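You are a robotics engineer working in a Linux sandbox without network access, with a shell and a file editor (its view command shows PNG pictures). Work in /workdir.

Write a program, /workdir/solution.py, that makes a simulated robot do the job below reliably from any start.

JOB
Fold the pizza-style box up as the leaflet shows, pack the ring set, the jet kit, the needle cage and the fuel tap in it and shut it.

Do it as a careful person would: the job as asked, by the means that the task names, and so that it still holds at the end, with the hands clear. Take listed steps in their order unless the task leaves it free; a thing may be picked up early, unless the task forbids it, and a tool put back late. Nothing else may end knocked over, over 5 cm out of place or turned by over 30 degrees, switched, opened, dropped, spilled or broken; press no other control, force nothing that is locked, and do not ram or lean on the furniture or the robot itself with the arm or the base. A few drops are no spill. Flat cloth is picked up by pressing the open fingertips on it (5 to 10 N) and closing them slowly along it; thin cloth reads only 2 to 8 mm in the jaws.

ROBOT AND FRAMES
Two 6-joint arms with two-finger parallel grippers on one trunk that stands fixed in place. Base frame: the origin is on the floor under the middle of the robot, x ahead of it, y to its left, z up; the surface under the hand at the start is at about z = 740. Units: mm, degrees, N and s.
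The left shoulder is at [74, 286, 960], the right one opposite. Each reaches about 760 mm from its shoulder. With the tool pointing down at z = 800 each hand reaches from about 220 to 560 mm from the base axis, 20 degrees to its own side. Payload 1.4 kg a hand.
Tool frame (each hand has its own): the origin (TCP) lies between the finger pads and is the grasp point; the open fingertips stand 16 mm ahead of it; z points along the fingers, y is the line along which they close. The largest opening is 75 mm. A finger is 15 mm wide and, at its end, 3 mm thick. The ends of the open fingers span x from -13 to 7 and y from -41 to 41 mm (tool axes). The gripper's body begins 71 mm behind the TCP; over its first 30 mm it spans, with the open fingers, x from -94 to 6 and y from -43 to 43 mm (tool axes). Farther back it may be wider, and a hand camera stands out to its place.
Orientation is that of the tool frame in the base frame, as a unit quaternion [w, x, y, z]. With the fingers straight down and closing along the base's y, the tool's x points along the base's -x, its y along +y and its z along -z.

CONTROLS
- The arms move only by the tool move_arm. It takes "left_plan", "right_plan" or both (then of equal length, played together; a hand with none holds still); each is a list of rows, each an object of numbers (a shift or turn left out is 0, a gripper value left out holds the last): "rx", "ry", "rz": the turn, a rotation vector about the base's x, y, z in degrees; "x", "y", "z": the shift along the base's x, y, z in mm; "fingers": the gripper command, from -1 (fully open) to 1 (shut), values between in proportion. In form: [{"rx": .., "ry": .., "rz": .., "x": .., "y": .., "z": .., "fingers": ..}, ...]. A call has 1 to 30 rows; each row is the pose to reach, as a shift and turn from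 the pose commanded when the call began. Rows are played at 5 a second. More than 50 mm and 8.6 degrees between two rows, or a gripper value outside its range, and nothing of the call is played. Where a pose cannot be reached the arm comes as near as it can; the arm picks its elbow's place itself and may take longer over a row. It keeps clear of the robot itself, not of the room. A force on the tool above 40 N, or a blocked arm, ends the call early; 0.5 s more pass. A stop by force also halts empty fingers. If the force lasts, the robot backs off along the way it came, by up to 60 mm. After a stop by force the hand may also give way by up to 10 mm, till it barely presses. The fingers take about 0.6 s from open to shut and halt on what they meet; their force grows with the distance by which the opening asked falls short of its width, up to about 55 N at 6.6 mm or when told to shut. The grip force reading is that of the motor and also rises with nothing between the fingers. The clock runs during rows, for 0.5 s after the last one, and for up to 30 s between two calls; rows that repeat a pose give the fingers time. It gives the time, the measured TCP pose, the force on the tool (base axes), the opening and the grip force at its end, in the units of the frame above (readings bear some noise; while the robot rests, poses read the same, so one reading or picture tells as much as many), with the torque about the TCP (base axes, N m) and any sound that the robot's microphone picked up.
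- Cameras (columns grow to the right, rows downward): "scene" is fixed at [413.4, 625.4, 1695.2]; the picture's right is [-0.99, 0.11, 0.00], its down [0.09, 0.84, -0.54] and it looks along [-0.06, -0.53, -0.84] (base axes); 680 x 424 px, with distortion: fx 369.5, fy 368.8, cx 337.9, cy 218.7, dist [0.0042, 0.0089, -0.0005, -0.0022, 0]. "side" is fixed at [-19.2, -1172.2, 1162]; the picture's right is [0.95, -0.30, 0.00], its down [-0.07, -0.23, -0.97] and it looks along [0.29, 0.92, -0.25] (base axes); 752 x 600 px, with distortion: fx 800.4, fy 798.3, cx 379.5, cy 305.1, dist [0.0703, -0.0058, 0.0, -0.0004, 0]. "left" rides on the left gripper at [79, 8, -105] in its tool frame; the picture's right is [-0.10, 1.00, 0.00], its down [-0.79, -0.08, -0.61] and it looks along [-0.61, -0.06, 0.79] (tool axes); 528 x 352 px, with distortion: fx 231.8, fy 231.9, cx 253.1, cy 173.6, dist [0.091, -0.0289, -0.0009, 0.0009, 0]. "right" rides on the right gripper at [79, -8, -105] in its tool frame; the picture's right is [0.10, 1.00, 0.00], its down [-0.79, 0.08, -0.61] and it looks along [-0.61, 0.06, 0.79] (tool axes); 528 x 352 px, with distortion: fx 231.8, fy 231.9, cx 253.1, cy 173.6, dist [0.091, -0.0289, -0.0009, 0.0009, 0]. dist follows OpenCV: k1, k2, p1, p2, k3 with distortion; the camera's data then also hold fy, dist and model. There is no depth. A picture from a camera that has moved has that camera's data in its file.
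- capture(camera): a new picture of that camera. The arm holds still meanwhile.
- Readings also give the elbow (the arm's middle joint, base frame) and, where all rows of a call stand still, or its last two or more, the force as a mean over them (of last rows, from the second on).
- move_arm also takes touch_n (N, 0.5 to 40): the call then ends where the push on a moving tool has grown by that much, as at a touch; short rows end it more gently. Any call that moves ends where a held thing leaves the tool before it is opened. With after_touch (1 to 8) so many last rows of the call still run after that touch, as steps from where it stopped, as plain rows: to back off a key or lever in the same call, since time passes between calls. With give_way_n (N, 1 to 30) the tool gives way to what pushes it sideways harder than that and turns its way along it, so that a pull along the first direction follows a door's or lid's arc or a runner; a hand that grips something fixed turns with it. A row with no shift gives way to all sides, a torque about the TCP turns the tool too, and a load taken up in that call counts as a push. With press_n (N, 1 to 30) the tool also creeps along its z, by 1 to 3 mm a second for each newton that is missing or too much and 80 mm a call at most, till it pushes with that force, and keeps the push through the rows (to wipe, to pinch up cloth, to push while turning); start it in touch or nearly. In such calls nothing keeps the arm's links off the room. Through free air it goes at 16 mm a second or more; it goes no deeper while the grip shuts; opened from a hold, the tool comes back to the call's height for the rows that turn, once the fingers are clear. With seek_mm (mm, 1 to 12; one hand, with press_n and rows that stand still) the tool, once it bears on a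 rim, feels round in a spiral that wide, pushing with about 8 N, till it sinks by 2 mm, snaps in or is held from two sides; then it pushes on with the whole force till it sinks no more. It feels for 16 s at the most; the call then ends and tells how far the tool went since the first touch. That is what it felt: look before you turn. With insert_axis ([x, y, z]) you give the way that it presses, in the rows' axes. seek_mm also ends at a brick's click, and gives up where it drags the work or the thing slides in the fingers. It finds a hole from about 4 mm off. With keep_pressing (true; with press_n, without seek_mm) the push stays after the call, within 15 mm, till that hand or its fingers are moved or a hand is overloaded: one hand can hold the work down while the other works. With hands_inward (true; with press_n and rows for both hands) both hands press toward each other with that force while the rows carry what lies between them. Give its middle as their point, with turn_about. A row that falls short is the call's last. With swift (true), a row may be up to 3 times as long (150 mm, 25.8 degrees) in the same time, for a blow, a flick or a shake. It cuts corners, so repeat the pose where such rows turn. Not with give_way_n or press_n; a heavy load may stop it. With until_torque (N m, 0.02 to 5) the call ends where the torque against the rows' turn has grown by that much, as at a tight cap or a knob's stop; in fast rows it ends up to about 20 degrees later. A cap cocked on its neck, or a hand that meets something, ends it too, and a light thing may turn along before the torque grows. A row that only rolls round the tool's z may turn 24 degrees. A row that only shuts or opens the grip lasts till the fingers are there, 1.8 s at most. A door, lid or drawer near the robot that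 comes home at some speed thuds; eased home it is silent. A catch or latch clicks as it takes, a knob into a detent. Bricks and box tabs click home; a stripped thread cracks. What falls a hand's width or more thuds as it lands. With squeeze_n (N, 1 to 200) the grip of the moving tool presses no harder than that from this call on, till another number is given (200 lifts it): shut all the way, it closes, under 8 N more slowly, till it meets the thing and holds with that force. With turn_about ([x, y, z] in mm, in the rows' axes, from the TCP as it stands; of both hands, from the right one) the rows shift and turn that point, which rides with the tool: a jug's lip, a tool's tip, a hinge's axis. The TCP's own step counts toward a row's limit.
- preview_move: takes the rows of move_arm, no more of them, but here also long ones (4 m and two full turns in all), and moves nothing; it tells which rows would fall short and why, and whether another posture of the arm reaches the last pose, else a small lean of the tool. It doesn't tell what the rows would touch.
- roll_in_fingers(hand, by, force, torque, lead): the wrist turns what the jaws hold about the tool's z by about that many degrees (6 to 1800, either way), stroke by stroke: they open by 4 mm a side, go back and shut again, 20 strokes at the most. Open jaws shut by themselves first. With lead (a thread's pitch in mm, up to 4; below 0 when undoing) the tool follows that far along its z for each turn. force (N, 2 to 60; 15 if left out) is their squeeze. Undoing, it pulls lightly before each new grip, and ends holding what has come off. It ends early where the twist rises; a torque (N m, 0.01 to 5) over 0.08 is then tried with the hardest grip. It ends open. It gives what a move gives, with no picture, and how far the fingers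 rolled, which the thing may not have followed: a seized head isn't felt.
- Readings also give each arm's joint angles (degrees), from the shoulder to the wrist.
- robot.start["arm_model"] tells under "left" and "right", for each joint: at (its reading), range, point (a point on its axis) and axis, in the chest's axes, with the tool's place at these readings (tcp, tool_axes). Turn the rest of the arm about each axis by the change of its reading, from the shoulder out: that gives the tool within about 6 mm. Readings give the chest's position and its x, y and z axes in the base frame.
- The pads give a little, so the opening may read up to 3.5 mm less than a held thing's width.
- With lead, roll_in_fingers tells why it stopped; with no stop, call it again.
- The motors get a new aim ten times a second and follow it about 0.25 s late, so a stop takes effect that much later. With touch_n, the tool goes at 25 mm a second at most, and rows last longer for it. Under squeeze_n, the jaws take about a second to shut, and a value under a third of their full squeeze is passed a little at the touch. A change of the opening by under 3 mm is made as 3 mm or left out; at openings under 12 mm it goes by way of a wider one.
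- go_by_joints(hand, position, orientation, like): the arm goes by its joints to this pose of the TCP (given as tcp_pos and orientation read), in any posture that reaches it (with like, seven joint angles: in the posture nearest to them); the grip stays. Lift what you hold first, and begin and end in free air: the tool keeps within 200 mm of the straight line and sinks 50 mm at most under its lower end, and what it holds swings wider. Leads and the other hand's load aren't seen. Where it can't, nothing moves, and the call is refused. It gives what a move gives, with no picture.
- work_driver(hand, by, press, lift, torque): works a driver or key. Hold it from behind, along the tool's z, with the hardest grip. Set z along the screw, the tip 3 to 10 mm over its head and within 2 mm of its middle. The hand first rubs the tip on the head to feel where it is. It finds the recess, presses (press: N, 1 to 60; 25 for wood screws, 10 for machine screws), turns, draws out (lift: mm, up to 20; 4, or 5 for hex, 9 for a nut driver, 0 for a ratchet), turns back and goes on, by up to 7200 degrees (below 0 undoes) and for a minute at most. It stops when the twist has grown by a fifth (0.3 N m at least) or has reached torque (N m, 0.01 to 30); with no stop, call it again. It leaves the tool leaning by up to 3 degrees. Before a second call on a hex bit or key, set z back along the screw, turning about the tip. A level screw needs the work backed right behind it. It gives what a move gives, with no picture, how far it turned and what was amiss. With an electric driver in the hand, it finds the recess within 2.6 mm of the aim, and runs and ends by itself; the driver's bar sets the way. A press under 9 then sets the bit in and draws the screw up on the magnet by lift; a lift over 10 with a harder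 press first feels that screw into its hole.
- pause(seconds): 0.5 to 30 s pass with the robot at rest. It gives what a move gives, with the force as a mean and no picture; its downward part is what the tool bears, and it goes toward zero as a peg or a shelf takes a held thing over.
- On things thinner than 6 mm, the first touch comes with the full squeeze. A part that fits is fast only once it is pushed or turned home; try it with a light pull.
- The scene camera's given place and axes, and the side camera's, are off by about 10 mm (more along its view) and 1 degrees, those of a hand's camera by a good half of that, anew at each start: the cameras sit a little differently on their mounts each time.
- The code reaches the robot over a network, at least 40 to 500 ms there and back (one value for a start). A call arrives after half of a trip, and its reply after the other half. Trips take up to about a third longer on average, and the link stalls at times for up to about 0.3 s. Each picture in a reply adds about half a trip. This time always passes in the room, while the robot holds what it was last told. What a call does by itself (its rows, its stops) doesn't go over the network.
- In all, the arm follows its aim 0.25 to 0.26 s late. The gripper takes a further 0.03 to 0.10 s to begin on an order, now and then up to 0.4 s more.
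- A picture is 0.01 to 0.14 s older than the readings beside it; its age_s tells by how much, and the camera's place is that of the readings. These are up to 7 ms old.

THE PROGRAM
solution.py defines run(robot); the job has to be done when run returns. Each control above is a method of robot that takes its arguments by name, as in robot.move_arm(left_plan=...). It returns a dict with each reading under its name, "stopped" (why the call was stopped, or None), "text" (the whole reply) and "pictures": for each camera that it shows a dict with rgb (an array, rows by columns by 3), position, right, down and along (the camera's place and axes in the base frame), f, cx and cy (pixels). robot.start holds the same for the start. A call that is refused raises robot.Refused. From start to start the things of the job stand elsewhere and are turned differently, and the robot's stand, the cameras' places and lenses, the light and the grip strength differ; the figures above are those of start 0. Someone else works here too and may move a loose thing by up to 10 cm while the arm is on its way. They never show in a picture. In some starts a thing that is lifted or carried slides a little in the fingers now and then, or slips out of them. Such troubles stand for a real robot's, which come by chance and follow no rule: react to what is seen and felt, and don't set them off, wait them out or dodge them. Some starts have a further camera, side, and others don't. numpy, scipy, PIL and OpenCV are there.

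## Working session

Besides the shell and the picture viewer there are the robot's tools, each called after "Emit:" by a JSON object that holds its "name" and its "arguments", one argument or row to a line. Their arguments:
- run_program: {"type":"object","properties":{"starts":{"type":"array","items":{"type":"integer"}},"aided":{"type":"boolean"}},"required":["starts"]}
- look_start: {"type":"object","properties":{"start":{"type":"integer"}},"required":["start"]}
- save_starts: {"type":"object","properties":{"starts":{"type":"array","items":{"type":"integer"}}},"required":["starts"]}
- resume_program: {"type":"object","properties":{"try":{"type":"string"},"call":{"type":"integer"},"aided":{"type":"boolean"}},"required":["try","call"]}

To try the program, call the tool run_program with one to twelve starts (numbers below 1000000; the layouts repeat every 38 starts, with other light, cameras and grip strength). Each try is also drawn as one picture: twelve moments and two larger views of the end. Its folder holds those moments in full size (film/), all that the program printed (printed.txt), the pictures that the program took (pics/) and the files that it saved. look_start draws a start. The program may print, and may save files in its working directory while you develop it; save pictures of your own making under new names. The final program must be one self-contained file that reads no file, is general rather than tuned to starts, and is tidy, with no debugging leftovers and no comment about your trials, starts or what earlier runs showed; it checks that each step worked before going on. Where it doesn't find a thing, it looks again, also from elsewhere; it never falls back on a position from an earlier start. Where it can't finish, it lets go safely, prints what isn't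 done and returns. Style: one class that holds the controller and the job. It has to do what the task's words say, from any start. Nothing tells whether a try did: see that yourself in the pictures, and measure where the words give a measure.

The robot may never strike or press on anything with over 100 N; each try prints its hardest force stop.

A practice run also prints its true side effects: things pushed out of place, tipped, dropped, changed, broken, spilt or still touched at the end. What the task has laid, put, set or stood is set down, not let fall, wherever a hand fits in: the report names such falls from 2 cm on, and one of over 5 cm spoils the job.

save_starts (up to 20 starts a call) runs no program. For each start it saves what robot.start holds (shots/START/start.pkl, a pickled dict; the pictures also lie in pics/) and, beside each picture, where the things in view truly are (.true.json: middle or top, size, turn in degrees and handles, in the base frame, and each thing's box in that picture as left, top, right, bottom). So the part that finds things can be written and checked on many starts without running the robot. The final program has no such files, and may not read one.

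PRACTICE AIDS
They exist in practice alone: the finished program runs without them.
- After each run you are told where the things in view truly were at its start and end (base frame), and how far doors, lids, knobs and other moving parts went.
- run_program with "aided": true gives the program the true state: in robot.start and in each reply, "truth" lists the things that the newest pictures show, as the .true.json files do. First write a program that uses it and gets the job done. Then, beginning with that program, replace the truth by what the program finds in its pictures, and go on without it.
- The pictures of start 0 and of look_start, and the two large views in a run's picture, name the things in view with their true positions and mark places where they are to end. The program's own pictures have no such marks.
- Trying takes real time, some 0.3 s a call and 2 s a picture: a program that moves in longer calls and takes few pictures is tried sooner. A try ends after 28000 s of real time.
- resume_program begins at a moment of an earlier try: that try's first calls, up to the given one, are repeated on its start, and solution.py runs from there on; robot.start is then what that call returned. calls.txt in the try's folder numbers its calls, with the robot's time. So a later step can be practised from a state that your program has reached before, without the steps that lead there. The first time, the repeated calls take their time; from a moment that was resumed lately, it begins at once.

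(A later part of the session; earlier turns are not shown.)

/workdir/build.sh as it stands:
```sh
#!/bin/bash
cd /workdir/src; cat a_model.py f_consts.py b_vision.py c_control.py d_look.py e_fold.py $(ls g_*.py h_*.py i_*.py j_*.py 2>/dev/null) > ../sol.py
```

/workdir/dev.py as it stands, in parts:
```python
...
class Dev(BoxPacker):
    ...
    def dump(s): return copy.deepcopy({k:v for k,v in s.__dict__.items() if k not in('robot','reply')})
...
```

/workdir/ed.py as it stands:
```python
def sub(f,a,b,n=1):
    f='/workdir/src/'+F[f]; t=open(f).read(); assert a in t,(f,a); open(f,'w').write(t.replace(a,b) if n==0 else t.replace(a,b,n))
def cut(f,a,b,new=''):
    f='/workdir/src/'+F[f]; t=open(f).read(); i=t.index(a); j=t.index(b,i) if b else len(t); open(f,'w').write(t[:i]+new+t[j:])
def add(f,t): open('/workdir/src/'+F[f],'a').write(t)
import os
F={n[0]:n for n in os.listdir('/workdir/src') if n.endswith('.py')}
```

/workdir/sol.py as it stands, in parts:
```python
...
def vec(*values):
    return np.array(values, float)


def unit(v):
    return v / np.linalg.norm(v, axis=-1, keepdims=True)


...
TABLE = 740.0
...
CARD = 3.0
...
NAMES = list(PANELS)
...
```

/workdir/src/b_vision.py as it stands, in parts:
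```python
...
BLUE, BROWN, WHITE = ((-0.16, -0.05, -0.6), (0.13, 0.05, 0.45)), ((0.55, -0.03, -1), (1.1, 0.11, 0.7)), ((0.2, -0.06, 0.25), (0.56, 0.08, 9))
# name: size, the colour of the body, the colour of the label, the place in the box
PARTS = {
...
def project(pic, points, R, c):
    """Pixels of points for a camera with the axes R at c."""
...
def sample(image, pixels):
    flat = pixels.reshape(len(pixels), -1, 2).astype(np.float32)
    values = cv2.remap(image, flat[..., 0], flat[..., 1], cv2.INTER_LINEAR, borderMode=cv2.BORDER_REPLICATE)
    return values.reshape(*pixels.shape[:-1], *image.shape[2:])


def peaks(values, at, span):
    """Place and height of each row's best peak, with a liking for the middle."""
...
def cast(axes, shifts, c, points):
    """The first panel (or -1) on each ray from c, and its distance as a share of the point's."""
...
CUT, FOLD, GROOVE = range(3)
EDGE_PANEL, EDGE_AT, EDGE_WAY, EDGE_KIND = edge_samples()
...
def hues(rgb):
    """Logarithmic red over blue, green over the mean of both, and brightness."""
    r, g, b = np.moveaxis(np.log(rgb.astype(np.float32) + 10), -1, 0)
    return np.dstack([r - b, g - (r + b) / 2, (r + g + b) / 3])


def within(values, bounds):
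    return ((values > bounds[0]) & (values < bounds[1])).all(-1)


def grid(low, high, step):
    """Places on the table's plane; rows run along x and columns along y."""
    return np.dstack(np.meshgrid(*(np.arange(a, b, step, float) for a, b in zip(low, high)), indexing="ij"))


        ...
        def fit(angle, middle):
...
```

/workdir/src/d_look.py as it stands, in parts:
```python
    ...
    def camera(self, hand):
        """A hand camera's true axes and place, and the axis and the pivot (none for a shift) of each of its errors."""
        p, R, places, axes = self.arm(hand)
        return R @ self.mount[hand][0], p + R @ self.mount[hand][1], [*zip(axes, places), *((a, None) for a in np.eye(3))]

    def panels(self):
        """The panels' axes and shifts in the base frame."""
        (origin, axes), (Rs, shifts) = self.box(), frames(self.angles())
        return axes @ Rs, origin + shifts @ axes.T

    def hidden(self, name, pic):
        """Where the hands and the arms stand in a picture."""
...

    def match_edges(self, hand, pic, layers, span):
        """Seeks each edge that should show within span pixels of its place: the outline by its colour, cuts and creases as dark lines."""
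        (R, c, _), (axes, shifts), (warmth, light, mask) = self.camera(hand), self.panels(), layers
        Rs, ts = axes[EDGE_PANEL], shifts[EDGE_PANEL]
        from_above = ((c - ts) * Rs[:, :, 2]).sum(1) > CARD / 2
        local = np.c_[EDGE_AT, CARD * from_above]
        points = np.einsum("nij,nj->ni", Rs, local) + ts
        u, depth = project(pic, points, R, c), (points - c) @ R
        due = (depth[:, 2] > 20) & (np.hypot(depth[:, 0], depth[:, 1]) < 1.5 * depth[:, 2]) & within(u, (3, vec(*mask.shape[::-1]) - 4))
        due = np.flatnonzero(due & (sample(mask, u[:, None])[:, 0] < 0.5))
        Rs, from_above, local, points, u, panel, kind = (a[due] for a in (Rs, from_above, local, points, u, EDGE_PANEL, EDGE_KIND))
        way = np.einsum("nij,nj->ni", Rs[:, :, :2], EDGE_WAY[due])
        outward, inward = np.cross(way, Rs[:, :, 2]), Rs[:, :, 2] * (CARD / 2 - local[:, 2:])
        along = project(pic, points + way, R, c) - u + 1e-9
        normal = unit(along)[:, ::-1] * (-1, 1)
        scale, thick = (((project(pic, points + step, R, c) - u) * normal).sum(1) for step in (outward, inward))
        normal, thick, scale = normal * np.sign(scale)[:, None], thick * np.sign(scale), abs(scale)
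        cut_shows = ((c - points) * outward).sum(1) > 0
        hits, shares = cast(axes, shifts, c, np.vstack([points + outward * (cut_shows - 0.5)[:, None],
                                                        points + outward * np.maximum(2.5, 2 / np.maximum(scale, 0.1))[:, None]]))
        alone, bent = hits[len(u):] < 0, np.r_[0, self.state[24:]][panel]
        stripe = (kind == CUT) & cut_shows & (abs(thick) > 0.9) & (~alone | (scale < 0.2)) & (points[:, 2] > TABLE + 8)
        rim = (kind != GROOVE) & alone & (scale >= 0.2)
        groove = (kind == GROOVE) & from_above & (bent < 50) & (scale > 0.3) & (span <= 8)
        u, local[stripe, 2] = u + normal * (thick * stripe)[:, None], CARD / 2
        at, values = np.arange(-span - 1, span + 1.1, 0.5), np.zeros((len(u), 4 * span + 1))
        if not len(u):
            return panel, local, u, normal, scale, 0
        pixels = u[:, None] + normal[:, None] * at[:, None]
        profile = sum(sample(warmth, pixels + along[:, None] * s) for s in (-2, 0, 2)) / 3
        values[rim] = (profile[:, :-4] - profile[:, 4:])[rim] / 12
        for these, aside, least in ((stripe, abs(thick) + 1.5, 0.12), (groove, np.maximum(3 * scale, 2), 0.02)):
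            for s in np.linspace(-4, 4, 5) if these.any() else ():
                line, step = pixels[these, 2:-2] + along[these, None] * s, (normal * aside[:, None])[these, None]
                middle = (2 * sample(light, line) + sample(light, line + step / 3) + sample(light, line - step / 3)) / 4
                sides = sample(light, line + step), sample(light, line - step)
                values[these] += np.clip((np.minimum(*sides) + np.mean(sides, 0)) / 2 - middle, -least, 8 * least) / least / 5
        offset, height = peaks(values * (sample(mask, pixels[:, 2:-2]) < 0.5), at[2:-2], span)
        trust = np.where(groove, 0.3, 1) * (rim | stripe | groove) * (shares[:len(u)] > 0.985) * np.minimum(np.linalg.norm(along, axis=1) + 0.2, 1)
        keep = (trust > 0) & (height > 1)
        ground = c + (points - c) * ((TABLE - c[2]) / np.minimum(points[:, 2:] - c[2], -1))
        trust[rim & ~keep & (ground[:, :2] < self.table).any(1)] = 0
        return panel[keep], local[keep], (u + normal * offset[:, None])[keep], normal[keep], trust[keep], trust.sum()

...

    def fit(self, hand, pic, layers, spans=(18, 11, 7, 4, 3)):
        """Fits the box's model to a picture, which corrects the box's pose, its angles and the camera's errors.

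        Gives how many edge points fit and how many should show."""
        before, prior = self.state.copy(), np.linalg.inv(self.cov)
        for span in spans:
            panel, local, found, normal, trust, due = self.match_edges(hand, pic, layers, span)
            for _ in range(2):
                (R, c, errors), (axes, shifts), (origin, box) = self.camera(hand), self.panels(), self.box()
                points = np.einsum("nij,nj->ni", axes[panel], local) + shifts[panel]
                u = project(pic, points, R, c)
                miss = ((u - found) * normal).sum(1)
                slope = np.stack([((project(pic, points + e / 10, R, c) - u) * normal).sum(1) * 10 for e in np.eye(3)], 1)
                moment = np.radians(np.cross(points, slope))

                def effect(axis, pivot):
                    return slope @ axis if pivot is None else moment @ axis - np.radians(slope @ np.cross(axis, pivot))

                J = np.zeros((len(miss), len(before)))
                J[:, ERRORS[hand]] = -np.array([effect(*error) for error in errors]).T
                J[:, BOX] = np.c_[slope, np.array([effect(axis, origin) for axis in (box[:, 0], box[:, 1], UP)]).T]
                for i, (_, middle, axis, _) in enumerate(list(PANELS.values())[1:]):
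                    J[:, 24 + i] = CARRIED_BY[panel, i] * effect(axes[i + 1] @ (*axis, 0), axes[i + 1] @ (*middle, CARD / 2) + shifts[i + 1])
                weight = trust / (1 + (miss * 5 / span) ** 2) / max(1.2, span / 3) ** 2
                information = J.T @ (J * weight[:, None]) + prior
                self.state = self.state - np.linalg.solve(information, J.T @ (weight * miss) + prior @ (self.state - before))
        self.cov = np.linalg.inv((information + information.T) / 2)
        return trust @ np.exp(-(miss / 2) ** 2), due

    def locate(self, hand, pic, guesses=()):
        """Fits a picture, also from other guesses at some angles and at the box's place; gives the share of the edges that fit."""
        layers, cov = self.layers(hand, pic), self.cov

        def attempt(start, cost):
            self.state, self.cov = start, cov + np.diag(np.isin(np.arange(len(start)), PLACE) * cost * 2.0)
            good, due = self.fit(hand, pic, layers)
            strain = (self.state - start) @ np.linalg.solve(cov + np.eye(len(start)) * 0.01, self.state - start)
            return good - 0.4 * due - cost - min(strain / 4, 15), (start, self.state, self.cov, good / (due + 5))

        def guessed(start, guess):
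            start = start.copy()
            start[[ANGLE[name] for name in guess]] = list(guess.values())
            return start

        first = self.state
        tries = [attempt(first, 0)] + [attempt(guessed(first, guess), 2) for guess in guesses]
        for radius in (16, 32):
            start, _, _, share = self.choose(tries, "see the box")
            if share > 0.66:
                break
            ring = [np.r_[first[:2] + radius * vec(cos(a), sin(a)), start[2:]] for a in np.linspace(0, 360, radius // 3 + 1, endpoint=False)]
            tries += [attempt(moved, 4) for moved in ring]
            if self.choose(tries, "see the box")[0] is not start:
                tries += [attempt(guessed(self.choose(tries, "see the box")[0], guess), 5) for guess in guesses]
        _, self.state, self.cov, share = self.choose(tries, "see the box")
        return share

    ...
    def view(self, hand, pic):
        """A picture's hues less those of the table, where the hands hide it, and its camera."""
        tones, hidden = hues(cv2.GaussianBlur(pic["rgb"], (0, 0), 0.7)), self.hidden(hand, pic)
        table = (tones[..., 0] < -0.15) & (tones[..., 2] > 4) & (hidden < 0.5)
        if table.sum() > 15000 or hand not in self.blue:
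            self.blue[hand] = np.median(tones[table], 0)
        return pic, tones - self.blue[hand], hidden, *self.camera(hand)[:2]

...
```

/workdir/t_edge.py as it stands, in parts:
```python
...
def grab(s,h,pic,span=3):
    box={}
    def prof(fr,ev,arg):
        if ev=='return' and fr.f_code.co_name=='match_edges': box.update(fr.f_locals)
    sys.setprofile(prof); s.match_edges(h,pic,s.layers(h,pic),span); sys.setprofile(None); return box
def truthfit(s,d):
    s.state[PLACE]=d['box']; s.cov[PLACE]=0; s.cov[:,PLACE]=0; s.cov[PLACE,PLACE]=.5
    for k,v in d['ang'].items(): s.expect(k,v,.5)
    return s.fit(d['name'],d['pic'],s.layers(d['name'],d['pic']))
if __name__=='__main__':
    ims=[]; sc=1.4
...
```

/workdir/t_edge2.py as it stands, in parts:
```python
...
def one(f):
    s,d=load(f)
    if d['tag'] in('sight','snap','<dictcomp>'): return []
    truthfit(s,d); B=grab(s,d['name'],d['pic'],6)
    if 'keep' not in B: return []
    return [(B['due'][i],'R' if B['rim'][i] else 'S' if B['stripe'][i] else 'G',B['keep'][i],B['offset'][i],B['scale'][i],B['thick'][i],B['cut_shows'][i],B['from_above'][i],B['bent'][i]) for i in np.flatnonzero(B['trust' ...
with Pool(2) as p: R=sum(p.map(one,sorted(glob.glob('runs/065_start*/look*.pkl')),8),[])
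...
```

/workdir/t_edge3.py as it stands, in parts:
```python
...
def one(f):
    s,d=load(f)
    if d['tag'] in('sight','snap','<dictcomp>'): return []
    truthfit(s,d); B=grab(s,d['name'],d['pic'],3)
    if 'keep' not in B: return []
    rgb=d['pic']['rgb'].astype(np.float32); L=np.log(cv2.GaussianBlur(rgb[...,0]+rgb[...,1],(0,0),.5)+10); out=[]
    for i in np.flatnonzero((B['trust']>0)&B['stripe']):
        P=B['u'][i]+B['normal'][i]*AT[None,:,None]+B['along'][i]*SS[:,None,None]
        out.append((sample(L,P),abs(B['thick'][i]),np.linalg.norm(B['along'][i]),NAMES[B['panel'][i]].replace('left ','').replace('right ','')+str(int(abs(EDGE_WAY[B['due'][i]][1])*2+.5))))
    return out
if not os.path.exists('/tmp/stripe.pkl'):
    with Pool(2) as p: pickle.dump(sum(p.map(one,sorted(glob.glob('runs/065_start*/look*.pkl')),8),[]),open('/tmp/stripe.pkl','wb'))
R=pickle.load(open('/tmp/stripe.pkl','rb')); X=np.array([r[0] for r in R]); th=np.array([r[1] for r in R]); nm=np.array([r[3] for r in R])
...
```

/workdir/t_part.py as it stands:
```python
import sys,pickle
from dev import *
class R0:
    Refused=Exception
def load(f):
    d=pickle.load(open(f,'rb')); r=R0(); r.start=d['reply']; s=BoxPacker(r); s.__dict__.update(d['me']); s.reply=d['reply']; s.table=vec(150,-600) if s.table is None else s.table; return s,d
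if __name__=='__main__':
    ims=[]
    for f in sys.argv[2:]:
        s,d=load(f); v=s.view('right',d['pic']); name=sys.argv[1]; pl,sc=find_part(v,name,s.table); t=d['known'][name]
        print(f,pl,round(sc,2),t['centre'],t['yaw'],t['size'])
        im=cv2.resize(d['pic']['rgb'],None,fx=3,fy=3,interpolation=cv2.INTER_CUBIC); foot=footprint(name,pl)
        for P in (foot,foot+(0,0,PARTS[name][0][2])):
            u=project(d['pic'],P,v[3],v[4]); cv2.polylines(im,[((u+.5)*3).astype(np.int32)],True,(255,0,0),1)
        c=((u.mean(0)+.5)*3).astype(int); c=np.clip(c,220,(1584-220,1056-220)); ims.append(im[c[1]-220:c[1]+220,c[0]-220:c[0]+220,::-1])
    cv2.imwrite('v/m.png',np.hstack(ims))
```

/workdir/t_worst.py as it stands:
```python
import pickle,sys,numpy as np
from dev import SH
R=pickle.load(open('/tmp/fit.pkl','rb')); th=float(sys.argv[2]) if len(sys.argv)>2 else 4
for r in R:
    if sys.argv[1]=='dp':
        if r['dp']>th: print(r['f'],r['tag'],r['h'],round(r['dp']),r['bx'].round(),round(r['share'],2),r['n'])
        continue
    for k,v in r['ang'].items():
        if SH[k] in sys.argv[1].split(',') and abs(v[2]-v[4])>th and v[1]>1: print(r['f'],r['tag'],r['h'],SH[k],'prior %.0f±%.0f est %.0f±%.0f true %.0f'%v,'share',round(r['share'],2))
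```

View /workdir/v/m.png

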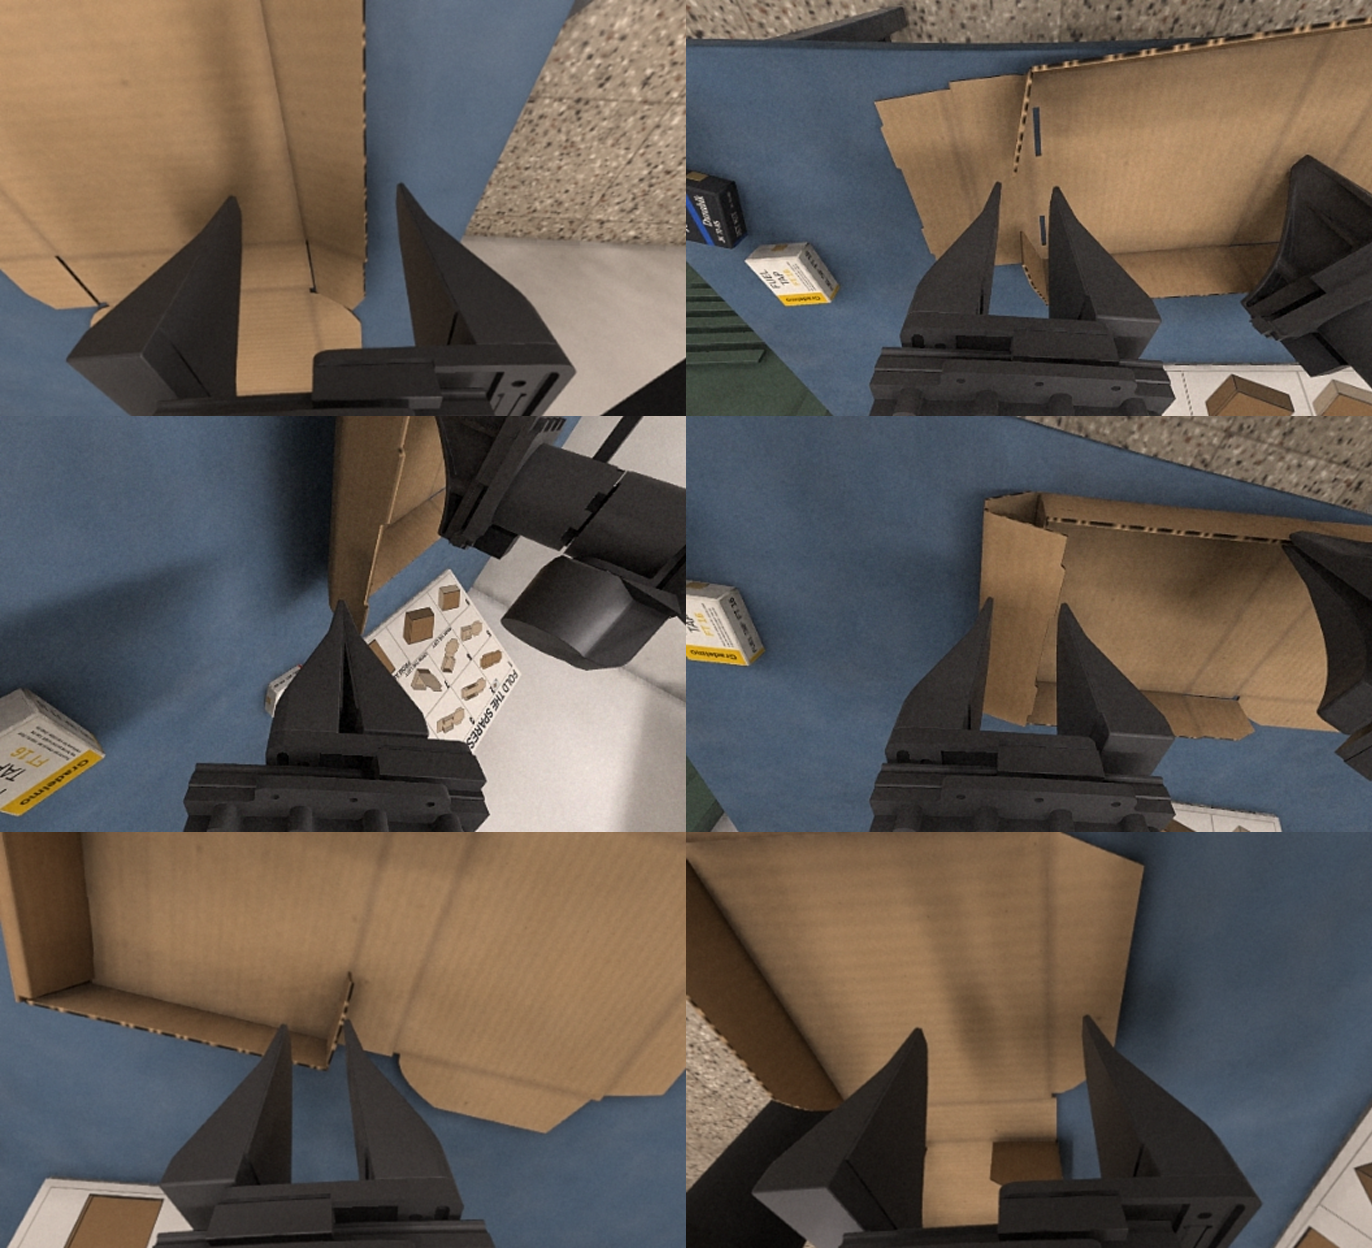

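```bash
cd /workdir && cat > t_edge4.py <<'E'
import glob,collections
from t_edge import *
from multiprocessing import Pool
def one(f):
    s,d=load(f)
    if d['tag'] in('sight','survey','snap','<dictcomp>'): return []
    h=d['name']; pic=d['pic']; g=truthfit(s,d)
    if g[0]<40: return []
    B=grab(s,h,pic); rgb=cv2.GaussianBlur(pic['rgb'].astype(np.float32),(0,0),.7); R,G,Bl=np.moveaxis(rgb,-1,0)
    M={'warm':1.3*R-Bl,'null':(.55*R-Bl)*1.5,'hue':100*np.log((R+10)/(Bl+10)),'rb':R-Bl}
    k=np.flatnonzero(B['rim']&(B['trust']>0)&(B['kind']==CUT))
    if not len(k): return []
    u=B['u'][k]-B['normal'][k]*(B['thick']*B['stripe'])[k,None]; n=B['normal'][k]; th=B['thick'][k]; shows=B['cut_shows'][k]
    u=u+n*(2*th*shows)[:,None]; at=np.arange(-8,8.1,.5); px=u[:,None]+n[:,None]*at[:,None]; out=[]
    for m in M.values():
        p=sum(sample(m,px+B['along'][k,None]*t) for t in(-2,0,2))/3; out.append(peaks(p[:,:-4]-p[:,4:],at[2:-2],99))
    dashed=abs(EDGE_WAY[B['due'][k],1])>.5
    return [(NAMES[B['panel'][i]].replace('left ','').replace('right ',''),bool(B['points'][i,2]>TABLE+10),bool(shows[j] and th[j]>.7),bool(dashed[j]),B['scale'][i],th[j],*[o[0][j] if o[1][j]>8 else np.nan for o in out]) for j,i in enumerate(k)]
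if __name__=='__main__':
    fs=sorted(glob.glob('runs/065_start*/look*.pkl'))
    with Pool(2) as p: A=sum(p.map(one,fs,8),[])
    pickle.dump(A,open('/tmp/e4.pkl','wb'))
    G=collections.defaultdict(list)
    for a in A: G[('all',)+a[1:4]].append(a[4:]); G[a[:4]].append(a[4:]) if a[1] else 0
    for k,v in sorted(G.items()):
        v=np.array(v)
        if len(v)>150: print(*[str(x)[:10] for x in k],len(v),'sc %.1f th %.1f'%tuple(np.median(v[:,:2],0)),*['| %.1f %.1f %d%%'%(np.nanmedian(c),np.nanmedian(abs(c-np.nanmedian(c))),100*np.mean(abs(c)<1.5)) for c in v[:,2:].T])
E
OMP_NUM_THREADS=1 python3 t_edge4.py
```

```text
all False False False 4692 sc 0.8 th -0.9 | -0.0 0.2 94% | 0.3 0.7 64% | 0.5 0.4 85% | -0.0 0.3 94%
all False False True 10981 sc 0.8 th -0.7 | -0.1 0.2 88% | 0.1 0.4 85% | 0.4 0.3 90% | -0.1 0.2 89%
all False True False 1290 sc 0.8 th 1.1 | -2.3 0.4 6% | -0.1 0.3 90% | -0.8 0.3 77% | -2.2 0.4 12%
all False True True 427 sc 0.5 th 0.9 | -1.9 0.4 12% | -0.3 0.3 78% | -0.8 0.3 68% | -1.4 0.4 45%
all True False False 1085 sc 0.8 th -0.7 | 0.1 0.5 86% | 0.3 0.4 87% | 0.3 0.4 88% | 0.1 0.5 90%
all True False True 5970 sc 1.0 th 0.1 | -0.4 0.4 88% | -0.0 0.5 81% | -0.0 0.5 89% | -0.3 0.4 91%
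all True True False 972 sc 0.7 th 2.0 | -3.4 1.2 9% | -2.3 1.6 27% | -2.5 1.6 27% | -2.9 1.3 14%
all True True True 7685 sc 0.8 th 1.6 | -2.7 1.0 15% | -1.8 0.8 37% | -2.0 1.0 35% | -2.4 0.9 23%
back ear True False False 210 sc 0.4 th -0.9 | 0.3 0.3 91% | 0.1 0.5 87% | 0.3 0.5 88% | 0.2 0.4 91%
back ear True False True 823 sc 0.7 th 0.1 | 0.1 0.4 94% | 0.1 0.3 94% | 0.2 0.4 92% | 0.0 0.4 94%
back ear True True True 464 sc 0.9 th 1.2 | -1.7 0.6 39% | -0.9 0.6 65% | -1.3 0.7 55% | -1.4 0.5 54%
front ear True False False 362 sc 0.5 th -1.3 | 0.3 0.2 89% | 0.3 0.2 89% | 0.4 0.4 89% | 0.3 0.2 90%
front ear True False True 558 sc 1.0 th 0.1 | 0.1 0.3 96% | 0.2 0.4 86% | 0.4 0.4 94% | 0.1 0.2 97%
front ear True True True 521 sc 0.5 th 1.4 | -0.7 0.6 74% | -1.3 0.6 57% | -0.9 0.5 77% | -0.8 0.4 80%
front wall True False True 396 sc 1.0 th -1.0 | -0.2 0.4 79% | 0.1 0.6 79% | -0.0 0.5 74% | -0.1 0.4 84%
inner wall True False False 251 sc 1.2 th 0.2 | -0.5 0.5 95% | 0.7 0.6 88% | 0.4 0.4 94% | -0.4 0.4 96%
inner wall True False True 272 sc 0.5 th -1.1 | 0.0 0.2 77% | -0.0 0.2 88% | -0.1 0.2 87% | 0.0 0.1 84%
inner wall True True False 154 sc 1.4 th 1.0 | -1.7 0.5 29% | -0.6 0.5 83% | -0.8 0.3 81% | -1.5 0.4 45%
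lid flap True True False 591 sc 0.5 th 2.2 | -3.8 0.8 3% | -2.9 0.9 7% | -3.0 0.8 7% | -3.5 0.9 5%
lid wing True False True 683 sc 1.2 th 0.2 | -0.8 0.4 78% | -0.6 1.0 59% | -0.7 0.8 70% | -0.7 0.5 77%
lid wing True True False 188 sc 1.8 th 1.7 | -3.7 1.5 10% | -2.6 2.2 35% | -3.3 2.3 37% | -3.2 1.6 15%
lid wing True True True 980 sc 0.7 th 1.5 | -2.7 1.0 19% | -3.2 1.4 19% | -3.0 1.0 26% | -2.8 1.0 24%
side True False True 3068 sc 1.1 th 0.2 | -0.5 0.5 92% | -0.1 0.4 83% | -0.1 0.5 94% | -0.5 0.4 96%
side True True True 5495 sc 0.8 th 1.6 | -2.9 0.9 7% | -1.8 0.7 37% | -2.1 0.8 31% | -2.5 0.8 14%
```

```bash
cd /workdir && python3 - <<'E'
from ed import *
cut('d','    def match_edges(self','    def fit(self','''    def match_edges(self, hand, pic, layers, span):
        """Seeks each edge that should show within span pixels of its place.

        Against the table it shows by its colour; elsewhere as a step of light, a groove or the dashes of cut flutes."""
        (R, c, _), (axes, shifts), (warmth, light, mask, *_) = self.camera(hand), self.panels(), layers
        Rs, ts = axes[EDGE_PANEL], shifts[EDGE_PANEL]
        way = np.einsum("nij,nj->ni", Rs[:, :, :2], EDGE_WAY)
        outward, points = np.cross(way, Rs[:, :, 2]), np.einsum("nij,nj->ni", Rs, np.insert(EDGE_AT, 2, CARD / 2, 1)) + ts
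        u, depth = project(pic, points, R, c), (points - c) @ R
        due = (depth[:, 2] > 20) & (np.hypot(depth[:, 0], depth[:, 1]) < 1.5 * depth[:, 2]) & within(u, (3, vec(*mask.shape[::-1]) - 4))
        due = np.flatnonzero(due & (sample(mask, u[:, None])[:, 0] < 0.5))
        if not len(due):
            return due, points[due], u[due], u[due], due, 0
        Rs, way, outward, points, u, panel, kind = (a[due] for a in (Rs, way, outward, points, u, EDGE_PANEL, EDGE_KIND))
        from_above, cut_shows = ((c - points) * Rs[:, :, 2]).sum(1) > 0, (((c - points) * outward).sum(1) > 0) & (kind != GROOVE)
        near = Rs[:, :, 2] * (from_above[:, None] - 0.5) * CARD
        along = project(pic, points + way, R, c) - u + 1e-9
        normal = unit(along)[:, ::-1] * (-1, 1)
        scale, thick = (((project(pic, points + step, R, c) - u) * normal).sum(1) for step in (outward, near))
        normal, thick, scale = normal * np.sign(scale)[:, None], abs(thick), abs(scale)
        far = np.where(cut_shows[:, None], -near, near)
        hits, shares = cast(axes, shifts, c, np.vstack([points + near + outward * (cut_shows - 0.5)[:, None],
                                                        points + far + outward * np.maximum(2.5, 2 / np.maximum(scale, 0.1))[:, None]]))
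        ground = c + (points - c) * ((TABLE - c[2]) / np.minimum(points[:, 2:] - c[2], -1))
        alone, bent, raised = hits[len(u):] < 0, np.r_[0, self.state[24:]][panel], points[:, 2] > TABLE + 8
        dashed = (kind == CUT) & cut_shows & (thick > 0.7) & raised & (abs(EDGE_WAY[due, 1]) > 0.5)
        rim = (kind != GROOVE) & alone & (scale >= 0.2) & (ground[:, :2] > self.table + 5).all(1)
        step = np.where(kind == GROOVE, from_above & (bent > 35) & (bent < 100), raised & ~alone & ~dashed) & (scale >= 0.2)
        groove = (kind == GROOVE) & from_above & (bent <= 35) & (scale > 0.3) & (span <= 8)
        u = u + normal * (thick * (kind != GROOVE))[:, None] if False else project(pic, points + far, R, c)
        at, values = np.arange(-span, span + 0.1, 0.5), np.zeros((len(u), 4 * span + 1))
        pixels = u[:, None] + normal[:, None] * at[:, None]

        def strip(image, these, aside, steps):
            """An image's values so far aside of these edges' trial places and so many mm along them."""
            line = (pixels + (normal * np.reshape(aside, (-1, 1)))[:, None])[these]
            return sample(image, line[:, :, None] + along[these, None, None] * np.reshape(steps, (-1, 1)))

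        if rim.any():
            drop = (strip(warmth, rim, -1, (-2, 0, 2)) - strip(warmth, rim, 1, (-2, 0, 2))).mean(2)
            values[rim] = np.minimum(np.where(cut_shows[rim, None], drop[..., 1], drop[..., 0]) / 12, 6)
        if step.any():
            values[step] = abs((strip(light, step, -1, (-3, -1, 1, 3)) - strip(light, step, 1, (-3, -1, 1, 3))).mean(2)) / 0.07
        if groove.any():
            sides, middle = (np.mean([strip(light, groove, s * np.maximum(3 * scale, 2), (-4, -2, 0, 2, 4)) for s in ss], (0, 3)) for ss in ((-1, 1), (-0.3, 0, 0.3)))
            values[groove] = (sides - middle) / 0.025
        if dashed.any():
            inner, middle, outer = (strip(light, dashed, s * (0.8 * thick + 1) - thick, range(-6, 7)) for s in (-1, 0, 1))
            values[dashed] += (np.clip(np.minimum(inner, outer) - middle, 0, 1).mean(2) + abs(middle[..., 2:] - middle[..., :-2]).mean(2)) / 0.11
        offset, height = peaks(values * (sample(mask, pixels) < 0.5), at, span)
        trust = np.select([rim | dashed, step, groove], [1, 0.5, 0.3]) * (shares[:len(u)] > 0.985) * np.minimum(np.linalg.norm(along, axis=1) + 0.2, 1)
        keep, local = (trust > 0) & (height > 1), np.c_[EDGE_AT[due], CARD * (from_above != cut_shows)]
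        return panel[keep], local[keep], (u + normal * offset[:, None])[keep], normal[keep], trust[keep], trust.sum()

    def layers(self, hand, pic):
        """A picture's warmth (once blind to shade on the table, once to shade on the card), its light, and where the hands hide it."""
        r, g, b = np.moveaxis(cv2.GaussianBlur(pic["rgb"].astype(np.float32), (0, 0), 0.6), -1, 0)
        return np.dstack([1.3 * r - b, 0.82 * r - 1.5 * b]), np.log(r + g + 10), self.hidden(hand, pic)

''')
sub('d','''u = u + normal * (thick * (kind != GROOVE))[:, None] if False else project(pic, points + far, R, c)''','''u = project(pic, points + far, R, c)''')
E
./build.sh
cat > t_edge5.py <<'E'
import glob,collections
from t_edge import *
from multiprocessing import Pool
def one(f):
    s,d=load(f)
    if d['tag'] in('sight','survey','snap','<dictcomp>'): return []
    h=d['name']; pic=d['pic']; g=truthfit(s,d)
    if g[0]<30: return []
    B=grab(s,h,pic,8); V=B['values']; at=B['at']; out=[]
    for i in np.flatnonzero(B['trust']>0):
        k='+'.join(n for n in('rim','dashed','step','groove') if B[n][i])+str(int(B['kind'][i]))
        c=abs(at)<=2.5; o=[V[i][at>=5].max(),V[i][at<=-5].max()]
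        out.append((k,NAMES[B['panel'][i]].replace('left ','').replace('right ',''),s.locked,V[i][abs(at)<=1.5].max(),*o,at[c][V[i][c].argmax()]))
    return out
if __name__=='__main__':
    fs=sorted(glob.glob('runs/065_start*/look*.pkl'))
    with Pool(2) as p: A=sum(p.map(one,fs,8),[])
    G=collections.defaultdict(list)
    for a in A: G[a[0],'all'].append(a[3:]); G[a[0],a[1]+'L'*a[2]*('front' in a[1] or 'wall' in a[1])].append(a[3:])
    for k,v in sorted(G.items()):
        v=np.array(v)
        if len(v)>250: print(*k,len(v),*['%d/%d'%(100*np.mean(v[:,0]>t),100*np.mean(v[:,1:3]>t)) for t in(.7,1,1.5,2.2)],'off %.1f %.1f'%(np.mean(v[v[:,0]>1,3]),np.std(v[v[:,0]>1,3])))
E
OMP_NUM_THREADS=1 python3 t_edge5.py
```

```text
dashed0 all 6535 87/32 81/22 68/12 54/5 off -0.0 0.8
dashed0 back ear 1018 89/35 79/23 66/11 50/4 off 0.1 0.7
dashed0 front ear 493 93/31 86/19 71/10 54/4 off -0.2 1.2
dashed0 front earL 583 19/16 13/12 5/7 3/2 off 1.4 1.3
dashed0 lid wing 556 89/43 81/32 69/16 49/4 off -0.2 1.2
dashed0 side 3472 96/32 93/23 82/13 68/6 off -0.1 0.5
groove2 all 16651 94/15 89/11 66/9 20/7 off 0.3 1.2
groove2 back ear 919 94/15 90/10 67/6 15/4 off 0.1 1.0
groove2 back wall 1651 98/6 96/4 75/1 12/0 off 0.2 0.8
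groove2 back wallL 1921 87/30 82/26 67/23 28/18 off 0.6 1.3
groove2 front ear 684 95/14 92/9 72/5 14/3 off 0.7 1.0
groove2 front wall 1925 88/30 70/26 21/23 5/22 off -0.4 1.1
groove2 lid 2728 94/11 91/7 68/4 11/2 off 0.9 1.0
groove2 lid flap 314 93/30 87/21 57/9 17/1 off 1.6 1.2
groove2 lid wing 3956 94/11 90/8 64/6 15/4 off 0.5 0.9
groove2 side 2553 99/5 98/3 91/1 51/0 off -0.4 1.2
rim+dashed0 all 8233 99/26 99/13 98/6 96/2 off -0.1 0.5
rim+dashed0 back ear 497 98/20 97/14 96/5 95/2 off 0.2 0.5
rim+dashed0 front ear 499 99/18 99/10 99/3 97/1 off -0.7 0.6
rim+dashed0 lid wing 1254 99/26 99/16 98/9 95/2 off -0.1 0.5
rim+dashed0 side 5761 99/26 99/13 99/5 97/1 off -0.1 0.4
rim0 all 25008 96/3 94/2 90/1 81/0 off -0.0 0.6
rim0 back ear 1818 99/5 98/2 96/0 81/0 off 0.2 0.6
rim0 back wall 340 99/3 98/2 91/1 71/0 off -0.6 0.7
rim0 back wallL 1732 98/8 97/5 95/1 84/0 off -0.7 0.8
rim0 floor 1901 98/1 94/0 87/0 77/0 off -0.0 0.5
rim0 front ear 1891 96/2 95/1 93/1 87/0 off 0.2 0.6
rim0 front wall 485 92/5 87/3 77/1 70/0 off 0.0 0.6
rim0 front wallL 353 98/14 90/8 85/2 67/0 off -0.4 0.8
rim0 inner wall 2953 95/2 94/1 89/1 80/1 off 0.1 0.5
rim0 lid flap 1816 93/4 92/2 84/2 64/0 off -0.1 0.6
rim0 lid wing 6628 94/4 92/2 89/1 85/0 off 0.1 0.6
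rim0 side 4918 98/2 97/1 92/1 83/0 off -0.1 0.4
rim1 all 10305 89/11 84/6 76/1 53/0 off 0.1 0.7
rim1 back ear 645 93/0 91/0 86/0 53/0 off 0.3 0.7
rim1 floor 1760 91/4 88/0 73/0 43/0 off 0.5 0.7
rim1 front wall 1185 48/7 26/4 7/1 1/0 off 0.5 0.9
rim1 front wallL 1503 98/19 98/12 94/1 62/0 off -0.0 0.4
rim1 lid 1223 90/16 81/9 72/3 61/1 off 0.2 0.9
rim1 side 2217 98/16 97/6 95/0 56/0 off -0.3 0.6
rim1 wall topL 864 100/0 99/0 96/0 92/0 off -0.1 0.5
step0 all 3664 91/40 88/29 83/20 75/14 off 0.4 1.3
step0 back ear 1626 91/30 89/19 86/12 78/8 off 0.6 1.1
step0 front ear 856 93/33 90/24 82/17 72/12 off -0.0 1.4
step0 inner wall 516 88/34 83/24 76/17 67/13 off 0.3 1.3
step0 inner wallL 488 99/85 98/68 94/53 89/34 off 0.5 1.1
step1 all 17574 83/47 67/36 57/27 50/21 off -0.5 1.4
step1 back ear 2107 73/44 45/29 27/16 19/10 off -0.2 1.4
step1 back wallL 748 71/30 37/22 23/18 18/14 off -0.5 1.3
step1 front ear 1084 63/36 42/23 32/15 29/11 off -0.4 1.3
step1 front earL 268 100/82 100/62 99/50 94/32 off -0.9 1.5
step1 front wall 422 93/85 78/70 74/49 63/31 off -0.7 1.8
step1 front wallL 910 49/56 40/52 34/45 28/35 off -2.2 0.6
step1 inner wall 686 100/69 100/47 99/37 97/30 off -0.1 1.0
step1 inner wallL 1680 96/49 92/40 86/35 79/31 off -0.8 0.9
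step1 lid 1495 81/48 61/34 52/22 42/17 off -0.4 1.2
step1 lid wing 513 85/64 79/36 73/18 56/11 off -0.4 1.0
step1 side 3268 81/38 51/27 32/17 26/11 off -0.4 1.6
step1 wall top 1192 97/68 90/58 86/47 79/35 off -0.6 1.5
step1 wall topL 3052 92/38 88/32 82/27 74/24 off 0.0 1.2
step2 all 7102 95/67 89/44 77/23 61/13 off -0.2 1.3
step2 lid flap 598 66/49 41/20 16/9 5/5 off 0.1 1.2
step2 lid wing 1450 96/80 92/61 85/39 75/25 off 0.1 1.4
step2 side 4437 98/64 94/40 81/18 63/9 off -0.4 1.2
```

```bash
cd /workdir && python3 - <<'E'
from ed import *
sub('d','''        step = np.where(kind == GROOVE, from_above & (bent > 35) & (bent < 100), raised & ~alone & ~dashed) & (scale >= 0.2)
''','''        step = raised & ~alone & ~dashed & ((kind == CUT) | (panel == NAMES.index("wall top")))
        step = np.where(kind == GROOVE, from_above & (bent > 35) & (bent < 100), step) & (scale >= 0.2)
''')
sub('d','.mean(2)) / 0.07','.mean(2)) / 0.11')
sub('d','''.mean(2)) / 0.11
        offset''','''.mean(2)) / 0.135
        offset''')
sub('d','''points + near + outward * (cut_shows - 0.5)[:, None],''','''points + near + outward * (cut_shows - 0.5 - 1.5 * (kind == GROOVE))[:, None],''')
sub('d','''        trust = np.select([rim | dashed, step, groove], [1, 0.5, 0.3]) * (shares[:len(u)] > 0.985) * np.minimum(np.linalg.norm(along, axis=1) + 0.2, 1)
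        keep, local = (trust > 0) & (height > 1), np.c_[EDGE_AT[due], CARD * (from_above != cut_shows)]
        return panel[keep], local[keep], (u + normal * offset[:, None])[keep], normal[keep], trust[keep], trust.sum()
''','''        trust = np.select([rim | dashed, step, groove], [1, 0.5, 0.3]) * ((1 - shares[:len(u)]) * np.linalg.norm(points - c, axis=1) < 0.8)
        trust /= np.maximum((np.maximum(1 - cdist(u, u) / 4, 0) * (abs(normal @ normal.T) > 0.9)) @ (trust > 0), 1)
        keep, local = (trust > 0) & (height > 1), np.c_[EDGE_AT[due], CARD * (from_above != cut_shows)]
        return panel[keep], local[keep], (u + normal * offset[:, None])[keep], normal[keep], trust[keep], trust.sum()

    def misfit(self, hand, pic, layers):
        """At how many places of a picture the table shows where the box should, or card where the table should."""
        (R, c, _), (_, _, mask, tones) = self.camera(hand), layers
        points = c + np.insert(grid((-1.1, -0.75), (1.15, 0.62), 0.03).reshape(-1, 2), 2, 1, 1) @ R.T
        u, ground = project(pic, points, R, c), c + (points - c) * ((TABLE - c[2]) / np.minimum(points[:, 2:] - c[2], -0.01))
        shown = within(u, (1, vec(*mask.shape[::-1]) - 2)) & (sample(mask, u[:, None])[:, 0] < 0.5)
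        tones, card = sample(tones, u[shown, None])[:, 0], cast(*self.panels(), c, points[shown])[0] >= 0
        bare = within(ground[shown, :2], (self.table + 15, (self.leaflet[:, 0].min(initial=900) + 60, 500)))
        return np.where(card, within(tones, SHADED_BLUE), within(tones, BROWN) & bare).sum()
''')
sub('d','''        """A picture's warmth (once blind to shade on the table, once to shade on the card), its light, and where the hands hide it."""
        r, g, b = np.moveaxis(cv2.GaussianBlur(pic["rgb"].astype(np.float32), (0, 0), 0.6), -1, 0)
        return np.dstack([1.3 * r - b, 0.82 * r - 1.5 * b]), np.log(r + g + 10), self.hidden(hand, pic)
''','''        """A picture's warmth (once blind to shade on the table, once to shade on the card), its light, where the hands hide it, its hues."""
        (r, g, b), (_, tones, hidden, *_) = np.moveaxis(cv2.GaussianBlur(pic["rgb"].astype(np.float32), (0, 0), 0.6), -1, 0), self.view(hand, pic)
        return np.dstack([1.3 * r - b, 0.82 * r - 1.5 * b]), np.log(r + g + 10), hidden, tones
''')
sub('d','''(warmth, light, mask, *_)''','''(warmth, light, mask, _)''')
sub('b','''# name: size, the colour''','''SHADED_BLUE = ((-0.16, -0.07, -1.1), (0.16, 0.07, 0.45))
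# name: size, the colour''')
sub('d','''            return good - 0.4 * due - cost - min(strain / 4, 15), (start''','''            return good - 0.4 * due - 0.3 * self.misfit(hand, pic, layers) - cost - min(strain / 4, 15), (start''')
sub('d','''[attempt(guessed(first, guess), 2) for''','''[attempt(guessed(first, guess), 3) for''')
sub('d','''        self.cov = np.linalg.inv((information + information.T) / 2)
''','''                self.state[24:] = np.clip(self.state[24:], -3, 125)
        self.cov = np.linalg.inv((information + information.T) / 2)
''')
E
./build.sh; rm runs/065*/*.ref; time OMP_NUM_THREADS=1 python3 t_fit.py '065_start*/look*'
```

```text
492 t 0.84 dp [  0.7   3.    7.9 133.7] ref [34.2 46.1 52.7 66.5] share [15.4 44.1 51.8 67.8]
carry BW False 6 bias 1.7 err [ 2.1 16.6 30. ] prior [-1.1  1.8 28.3] sd [1.2 1.6] n>4 1
fold_flat FL True 18 bias 1.2 err [1.3 3.1 4.8] prior [-8.3  0.2  3.9] sd [1.4 3.3] n>4 1
fold_flat IW True 12 bias -5.1 err [5.1 9.  9.3] prior [-12.   -4.9   0.1] sd [7.3 7.5] n>4 8
fold_flat S False 2 bias 11.9 err [11.9 14.7 15.4] prior [ 8.4 11.9 15.4] sd [0.5 0.5] n>4 2
fold_flat S True 79 bias 0.7 err [ 0.8  6.3 55.4] prior [-11.4   2.1  28.1] sd [1.4 8.1] n>4 13
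fold_flat W False 1 bias 3.8 err [3.8 3.8 3.8] prior [3.9 3.9 3.9] sd [0.5 0.5] n>4 0
fold_flat W True 49 bias 1.1 err [ 2.   6.2 24.5] prior [-18.    2.3  57.5] sd [1.3 7.5] n>4 14
fold_flat WT True 12 bias 3.7 err [3.7 6.9 7.6] prior [1.7 3.5 6.1] sd [6.3 6.5] n>4 6
fork_stroke FE False 10 bias -14.0 err [14.  14.4 14.4] prior [-14.4 -14.   10.2] sd [0.5 0.5] n>4 10
fork_stroke FW False 8 bias 20.3 err [20.3 38.8 38.8] prior [ 2.7 20.4 38.9] sd [0.4 0.5] n>4 4
fork_stroke IW False 4 bias 40.2 err [40.2 40.8 41. ] prior [40.  40.2 41. ] sd [0.5 0.5] n>4 4
fork_stroke WT False 4 bias 30.4 err [30.4 30.5 30.5] prior [30.  30.4 30.5] sd [0.5 0.5] n>4 4
raise_front FW True 6 bias -1.4 err [1.4 4.6 5.1] prior [3.5 4.1 4.9] sd [1.5 4.6] n>4 2
raise_front IW True 6 bias -1.9 err [3. 5. 6.] prior [-0.3  0.4  1.9] sd [ 5.2 11. ] n>4 2
raise_front S False 12 bias 4.3 err [4.3 4.6 4.9] prior [3.7 4.4 4.9] sd [0.5 0.5] n>4 8
raise_front WT True 6 bias 1.9 err [1.9 2.5 2.6] prior [1.7 2.5 2.8] sd [5.5 5.8] n>4 0
raise_lid FL False 6 bias 16.0 err [16.  16.6 16.7] prior [14.9 16.  16.7] sd [0.5 0.5] n>4 6
roll_over FE True 26 bias 0.3 err [ 1.   9.5 17.5] prior [-17.5  -9.6   5.6] sd [12. 12.] n>4 8
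roll_over FW True 13 bias -1.8 err [1.8 3.2 6.7] prior [-36.8   1.2  12. ] sd [1.5 2.4] n>4 1
roll_over IW True 13 bias 5.1 err [ 5.1 12.  24.9] prior [-39.2   0.8  15.2] sd [7.7 8.7] n>4 8
roll_over S True 16 bias -0.9 err [0.9 1.5 2.2] prior [-2.  -2.   3.5] sd [0.5 2. ] n>4 0
roll_over WT True 13 bias 2.0 err [ 5.8 12.2 19.9] prior [-54.5 -23.8  10. ] sd [8.4 9.2] n>4 11
shut BW True 5 bias 0.8 err [0.8 2.4 2.9] prior [0.7 0.7 0.8] sd [2.8 2.9] n>4 0
shut FL True 6 bias -0.5 err [ 0.6  7.6 14.2] prior [-0.8 -0.5 14.2] sd [5. 5.] n>4 1
shut LID True 6 bias -1.1 err [ 1.6 29.4 55.6] prior [-0.8 -0.6 55.2] sd [3.  3.2] n>4 1
slide S True 31 bias 0.8 err [0.9 2.1 2.5] prior [-1.5 -0.1  0.8] sd [1.1 1.9] n>4 0
stand_lid FL False 2 bias -6.2 err [6.2 6.8 7. ] prior [-7.  -6.2 -5.3] sd [0.5 0.5] n>4 2
stand_lid LID True 6 bias 0.2 err [ 0.6 13.  23.7] prior [-23.7   0.3   2.3] sd [3. 5.] n>4 1
turn_ear BE True 16 bias 0.1 err [ 0.3  1.  45.3] prior [ 0.9  4.7 18. ] sd [1.  9.9] n>4 1
turn_ear FE True 12 bias 1.7 err [1.7 2.  2.5] prior [0.3 0.7 1.3] sd [0.8 0.9] n>4 0
turn_ear S True 28 bias 0.3 err [0.7 3.6 8.4] prior [-0.1  0.2  6.8] sd [0.6 2.6] n>4 3
real	3m47.394s
user	7m24.821s
sys	0m2.368s
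```

```bash
cd /workdir && python3 t_worst.py LS,RS,LW,RW,LBE,RBE,BW 5 | cut -c5-; python3 t_worst.py dp 7 | cut -c5-60
```

```text
start0/look089 fold_flat right LS prior 33±12 est 38±4 true 33 share 0.7
start0/look318 fold_flat left RW prior 66±12 est 73±1 true 59 share 0.22
start0/look322 fold_flat left RW prior 90±12 est 94±1 true 89 share 0.52
start1/look065 fold_flat right RS prior 23±12 est 10±4 true 0 share 0.68
start1/look071 fold_flat right RS prior 23±12 est 26±4 true 16 share 0.58
start1/look266 turn_ear left RBE prior 103±10 est 40±10 true 86 share 0.7
start1/look328 fold_flat left RW prior 23±12 est 11±3 true 16 share 0.64
start2/look039 fold_flat left LS prior 20±12 est 26±3 true 21 share 0.75
start2/look045 fold_flat left LS prior 31±12 est 37±2 true 32 share 0.79
start2/look086 fold_flat right RS prior 23±12 est 70±8 true 15 share 0.37
start2/look090 fold_flat right RS prior 33±12 est 5±4 true 30 share 0.6
start2/look106 fold_flat right RS prior 67±12 est 102±1 true 68 share 0.44
start2/look112 fold_flat right RS prior 76±12 est 100±1 true 75 share 0.46
start2/look261 fold_flat left LW prior 66±12 est 37±5 true 43 share 0.58
start2/look274 fold_flat left RW prior 23±12 est 11±3 true 16 share 0.51
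start2/look278 fold_flat left RW prior 67±12 est 32±2 true 40 share 0.47
start3/look069 fold_flat right RS prior 23±12 est 20±3 true 9 share 0.65
start4/look307 fold_flat left RW prior 67±12 est 2±4 true 10 share 0.67
start5/look064 fold_flat left RS prior 34±12 est 87±1 true 32 share 0.46
start5/look144 turn_ear right LS prior 80±6 est 80±3 true 74 share 0.65
start5/look301 fold_flat left RW prior 40±12 est 60±2 true 36 share 0.3
start8/look158 turn_ear right LS prior 80±6 est 82±0 true 73 share 0.64
start8/look333 fold_flat left LW prior 90±12 est 98±1 true 92 share 0.52
start8/look352 fold_flat left RW prior 90±12 est 98±1 true 88 share 0.54
start8/look395 carry right BW prior 43±3 est 44±1 true 14 share 0.58
start0/look318 fold_flat left 12 [9. 8. 0.] 0.22 96.0577
start0/look340 raise_lid left 8 [-7. 12.  0.] 0.56 106.5
start1/look231 take_wall right 10 [-7. 13.  0.] 0.75 126
start1/look368 stand_lid right 8 [ 0.  1. -0.] 0.58 70.8
start2/look074 take_wall right 14 [-15.   2.  -1.] 0.88 
start2/look086 fold_flat right 23 [24.  4.  1.] 0.37 69.
start2/look106 fold_flat right 35 [ 29. -15.  -0.] 0.44 
start2/look112 fold_flat right 21 [16. -1.  1.] 0.46 75.
start2/look207 take_wall right 10 [-7. 13.  0.] 0.73 118
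start2/look282 fold_flat left 9 [-5.  6. -0.] 0.56 88.24
start2/look303 raise_lid left 8 [-6. 10. -1.] 0.55 139.9
start5/look064 fold_flat left 40 [37. -8.  1.] 0.46 77.3
start5/look301 fold_flat left 21 [ 9. 17. -3.] 0.3 106.9
start5/look316 fold_flat left 7 [-3.  4.  1.] 0.51 130.0
start8/look158 turn_ear right 9 [-13.   0.   0.] 0.64 16
start8/look352 fold_flat left 8 [8. 3. 0.] 0.54 109.6057
start8/look370 raise_lid left 18 [-18.  22.  -1.] 0.46 1
start8/look441 shut right 134 [ 10. 133.   1.] 0.15 144.
```

```bash
cd /workdir && python3 t_edge.py t 065_start0/look318 065_start2/look086 065_start2/look106 065_start5/look064 065_start5/look301 065_start8/look352 | cut -c1-200
```

```text
Traceback (most recent call last):
  File "/workdir/t_edge.py", line 21, in <module>
    print(f,np.round(g,2),{k:(int((B[k]&ok).sum()),int((B[k]&(B['trust']>0)).sum()),np.median(B['offset'][B[k]&ok]).round(1) if (B[k]&ok).any() else 0) for k in('rim','stripe','groove')})
                                   ~^^^
KeyError: 'stripe'
```

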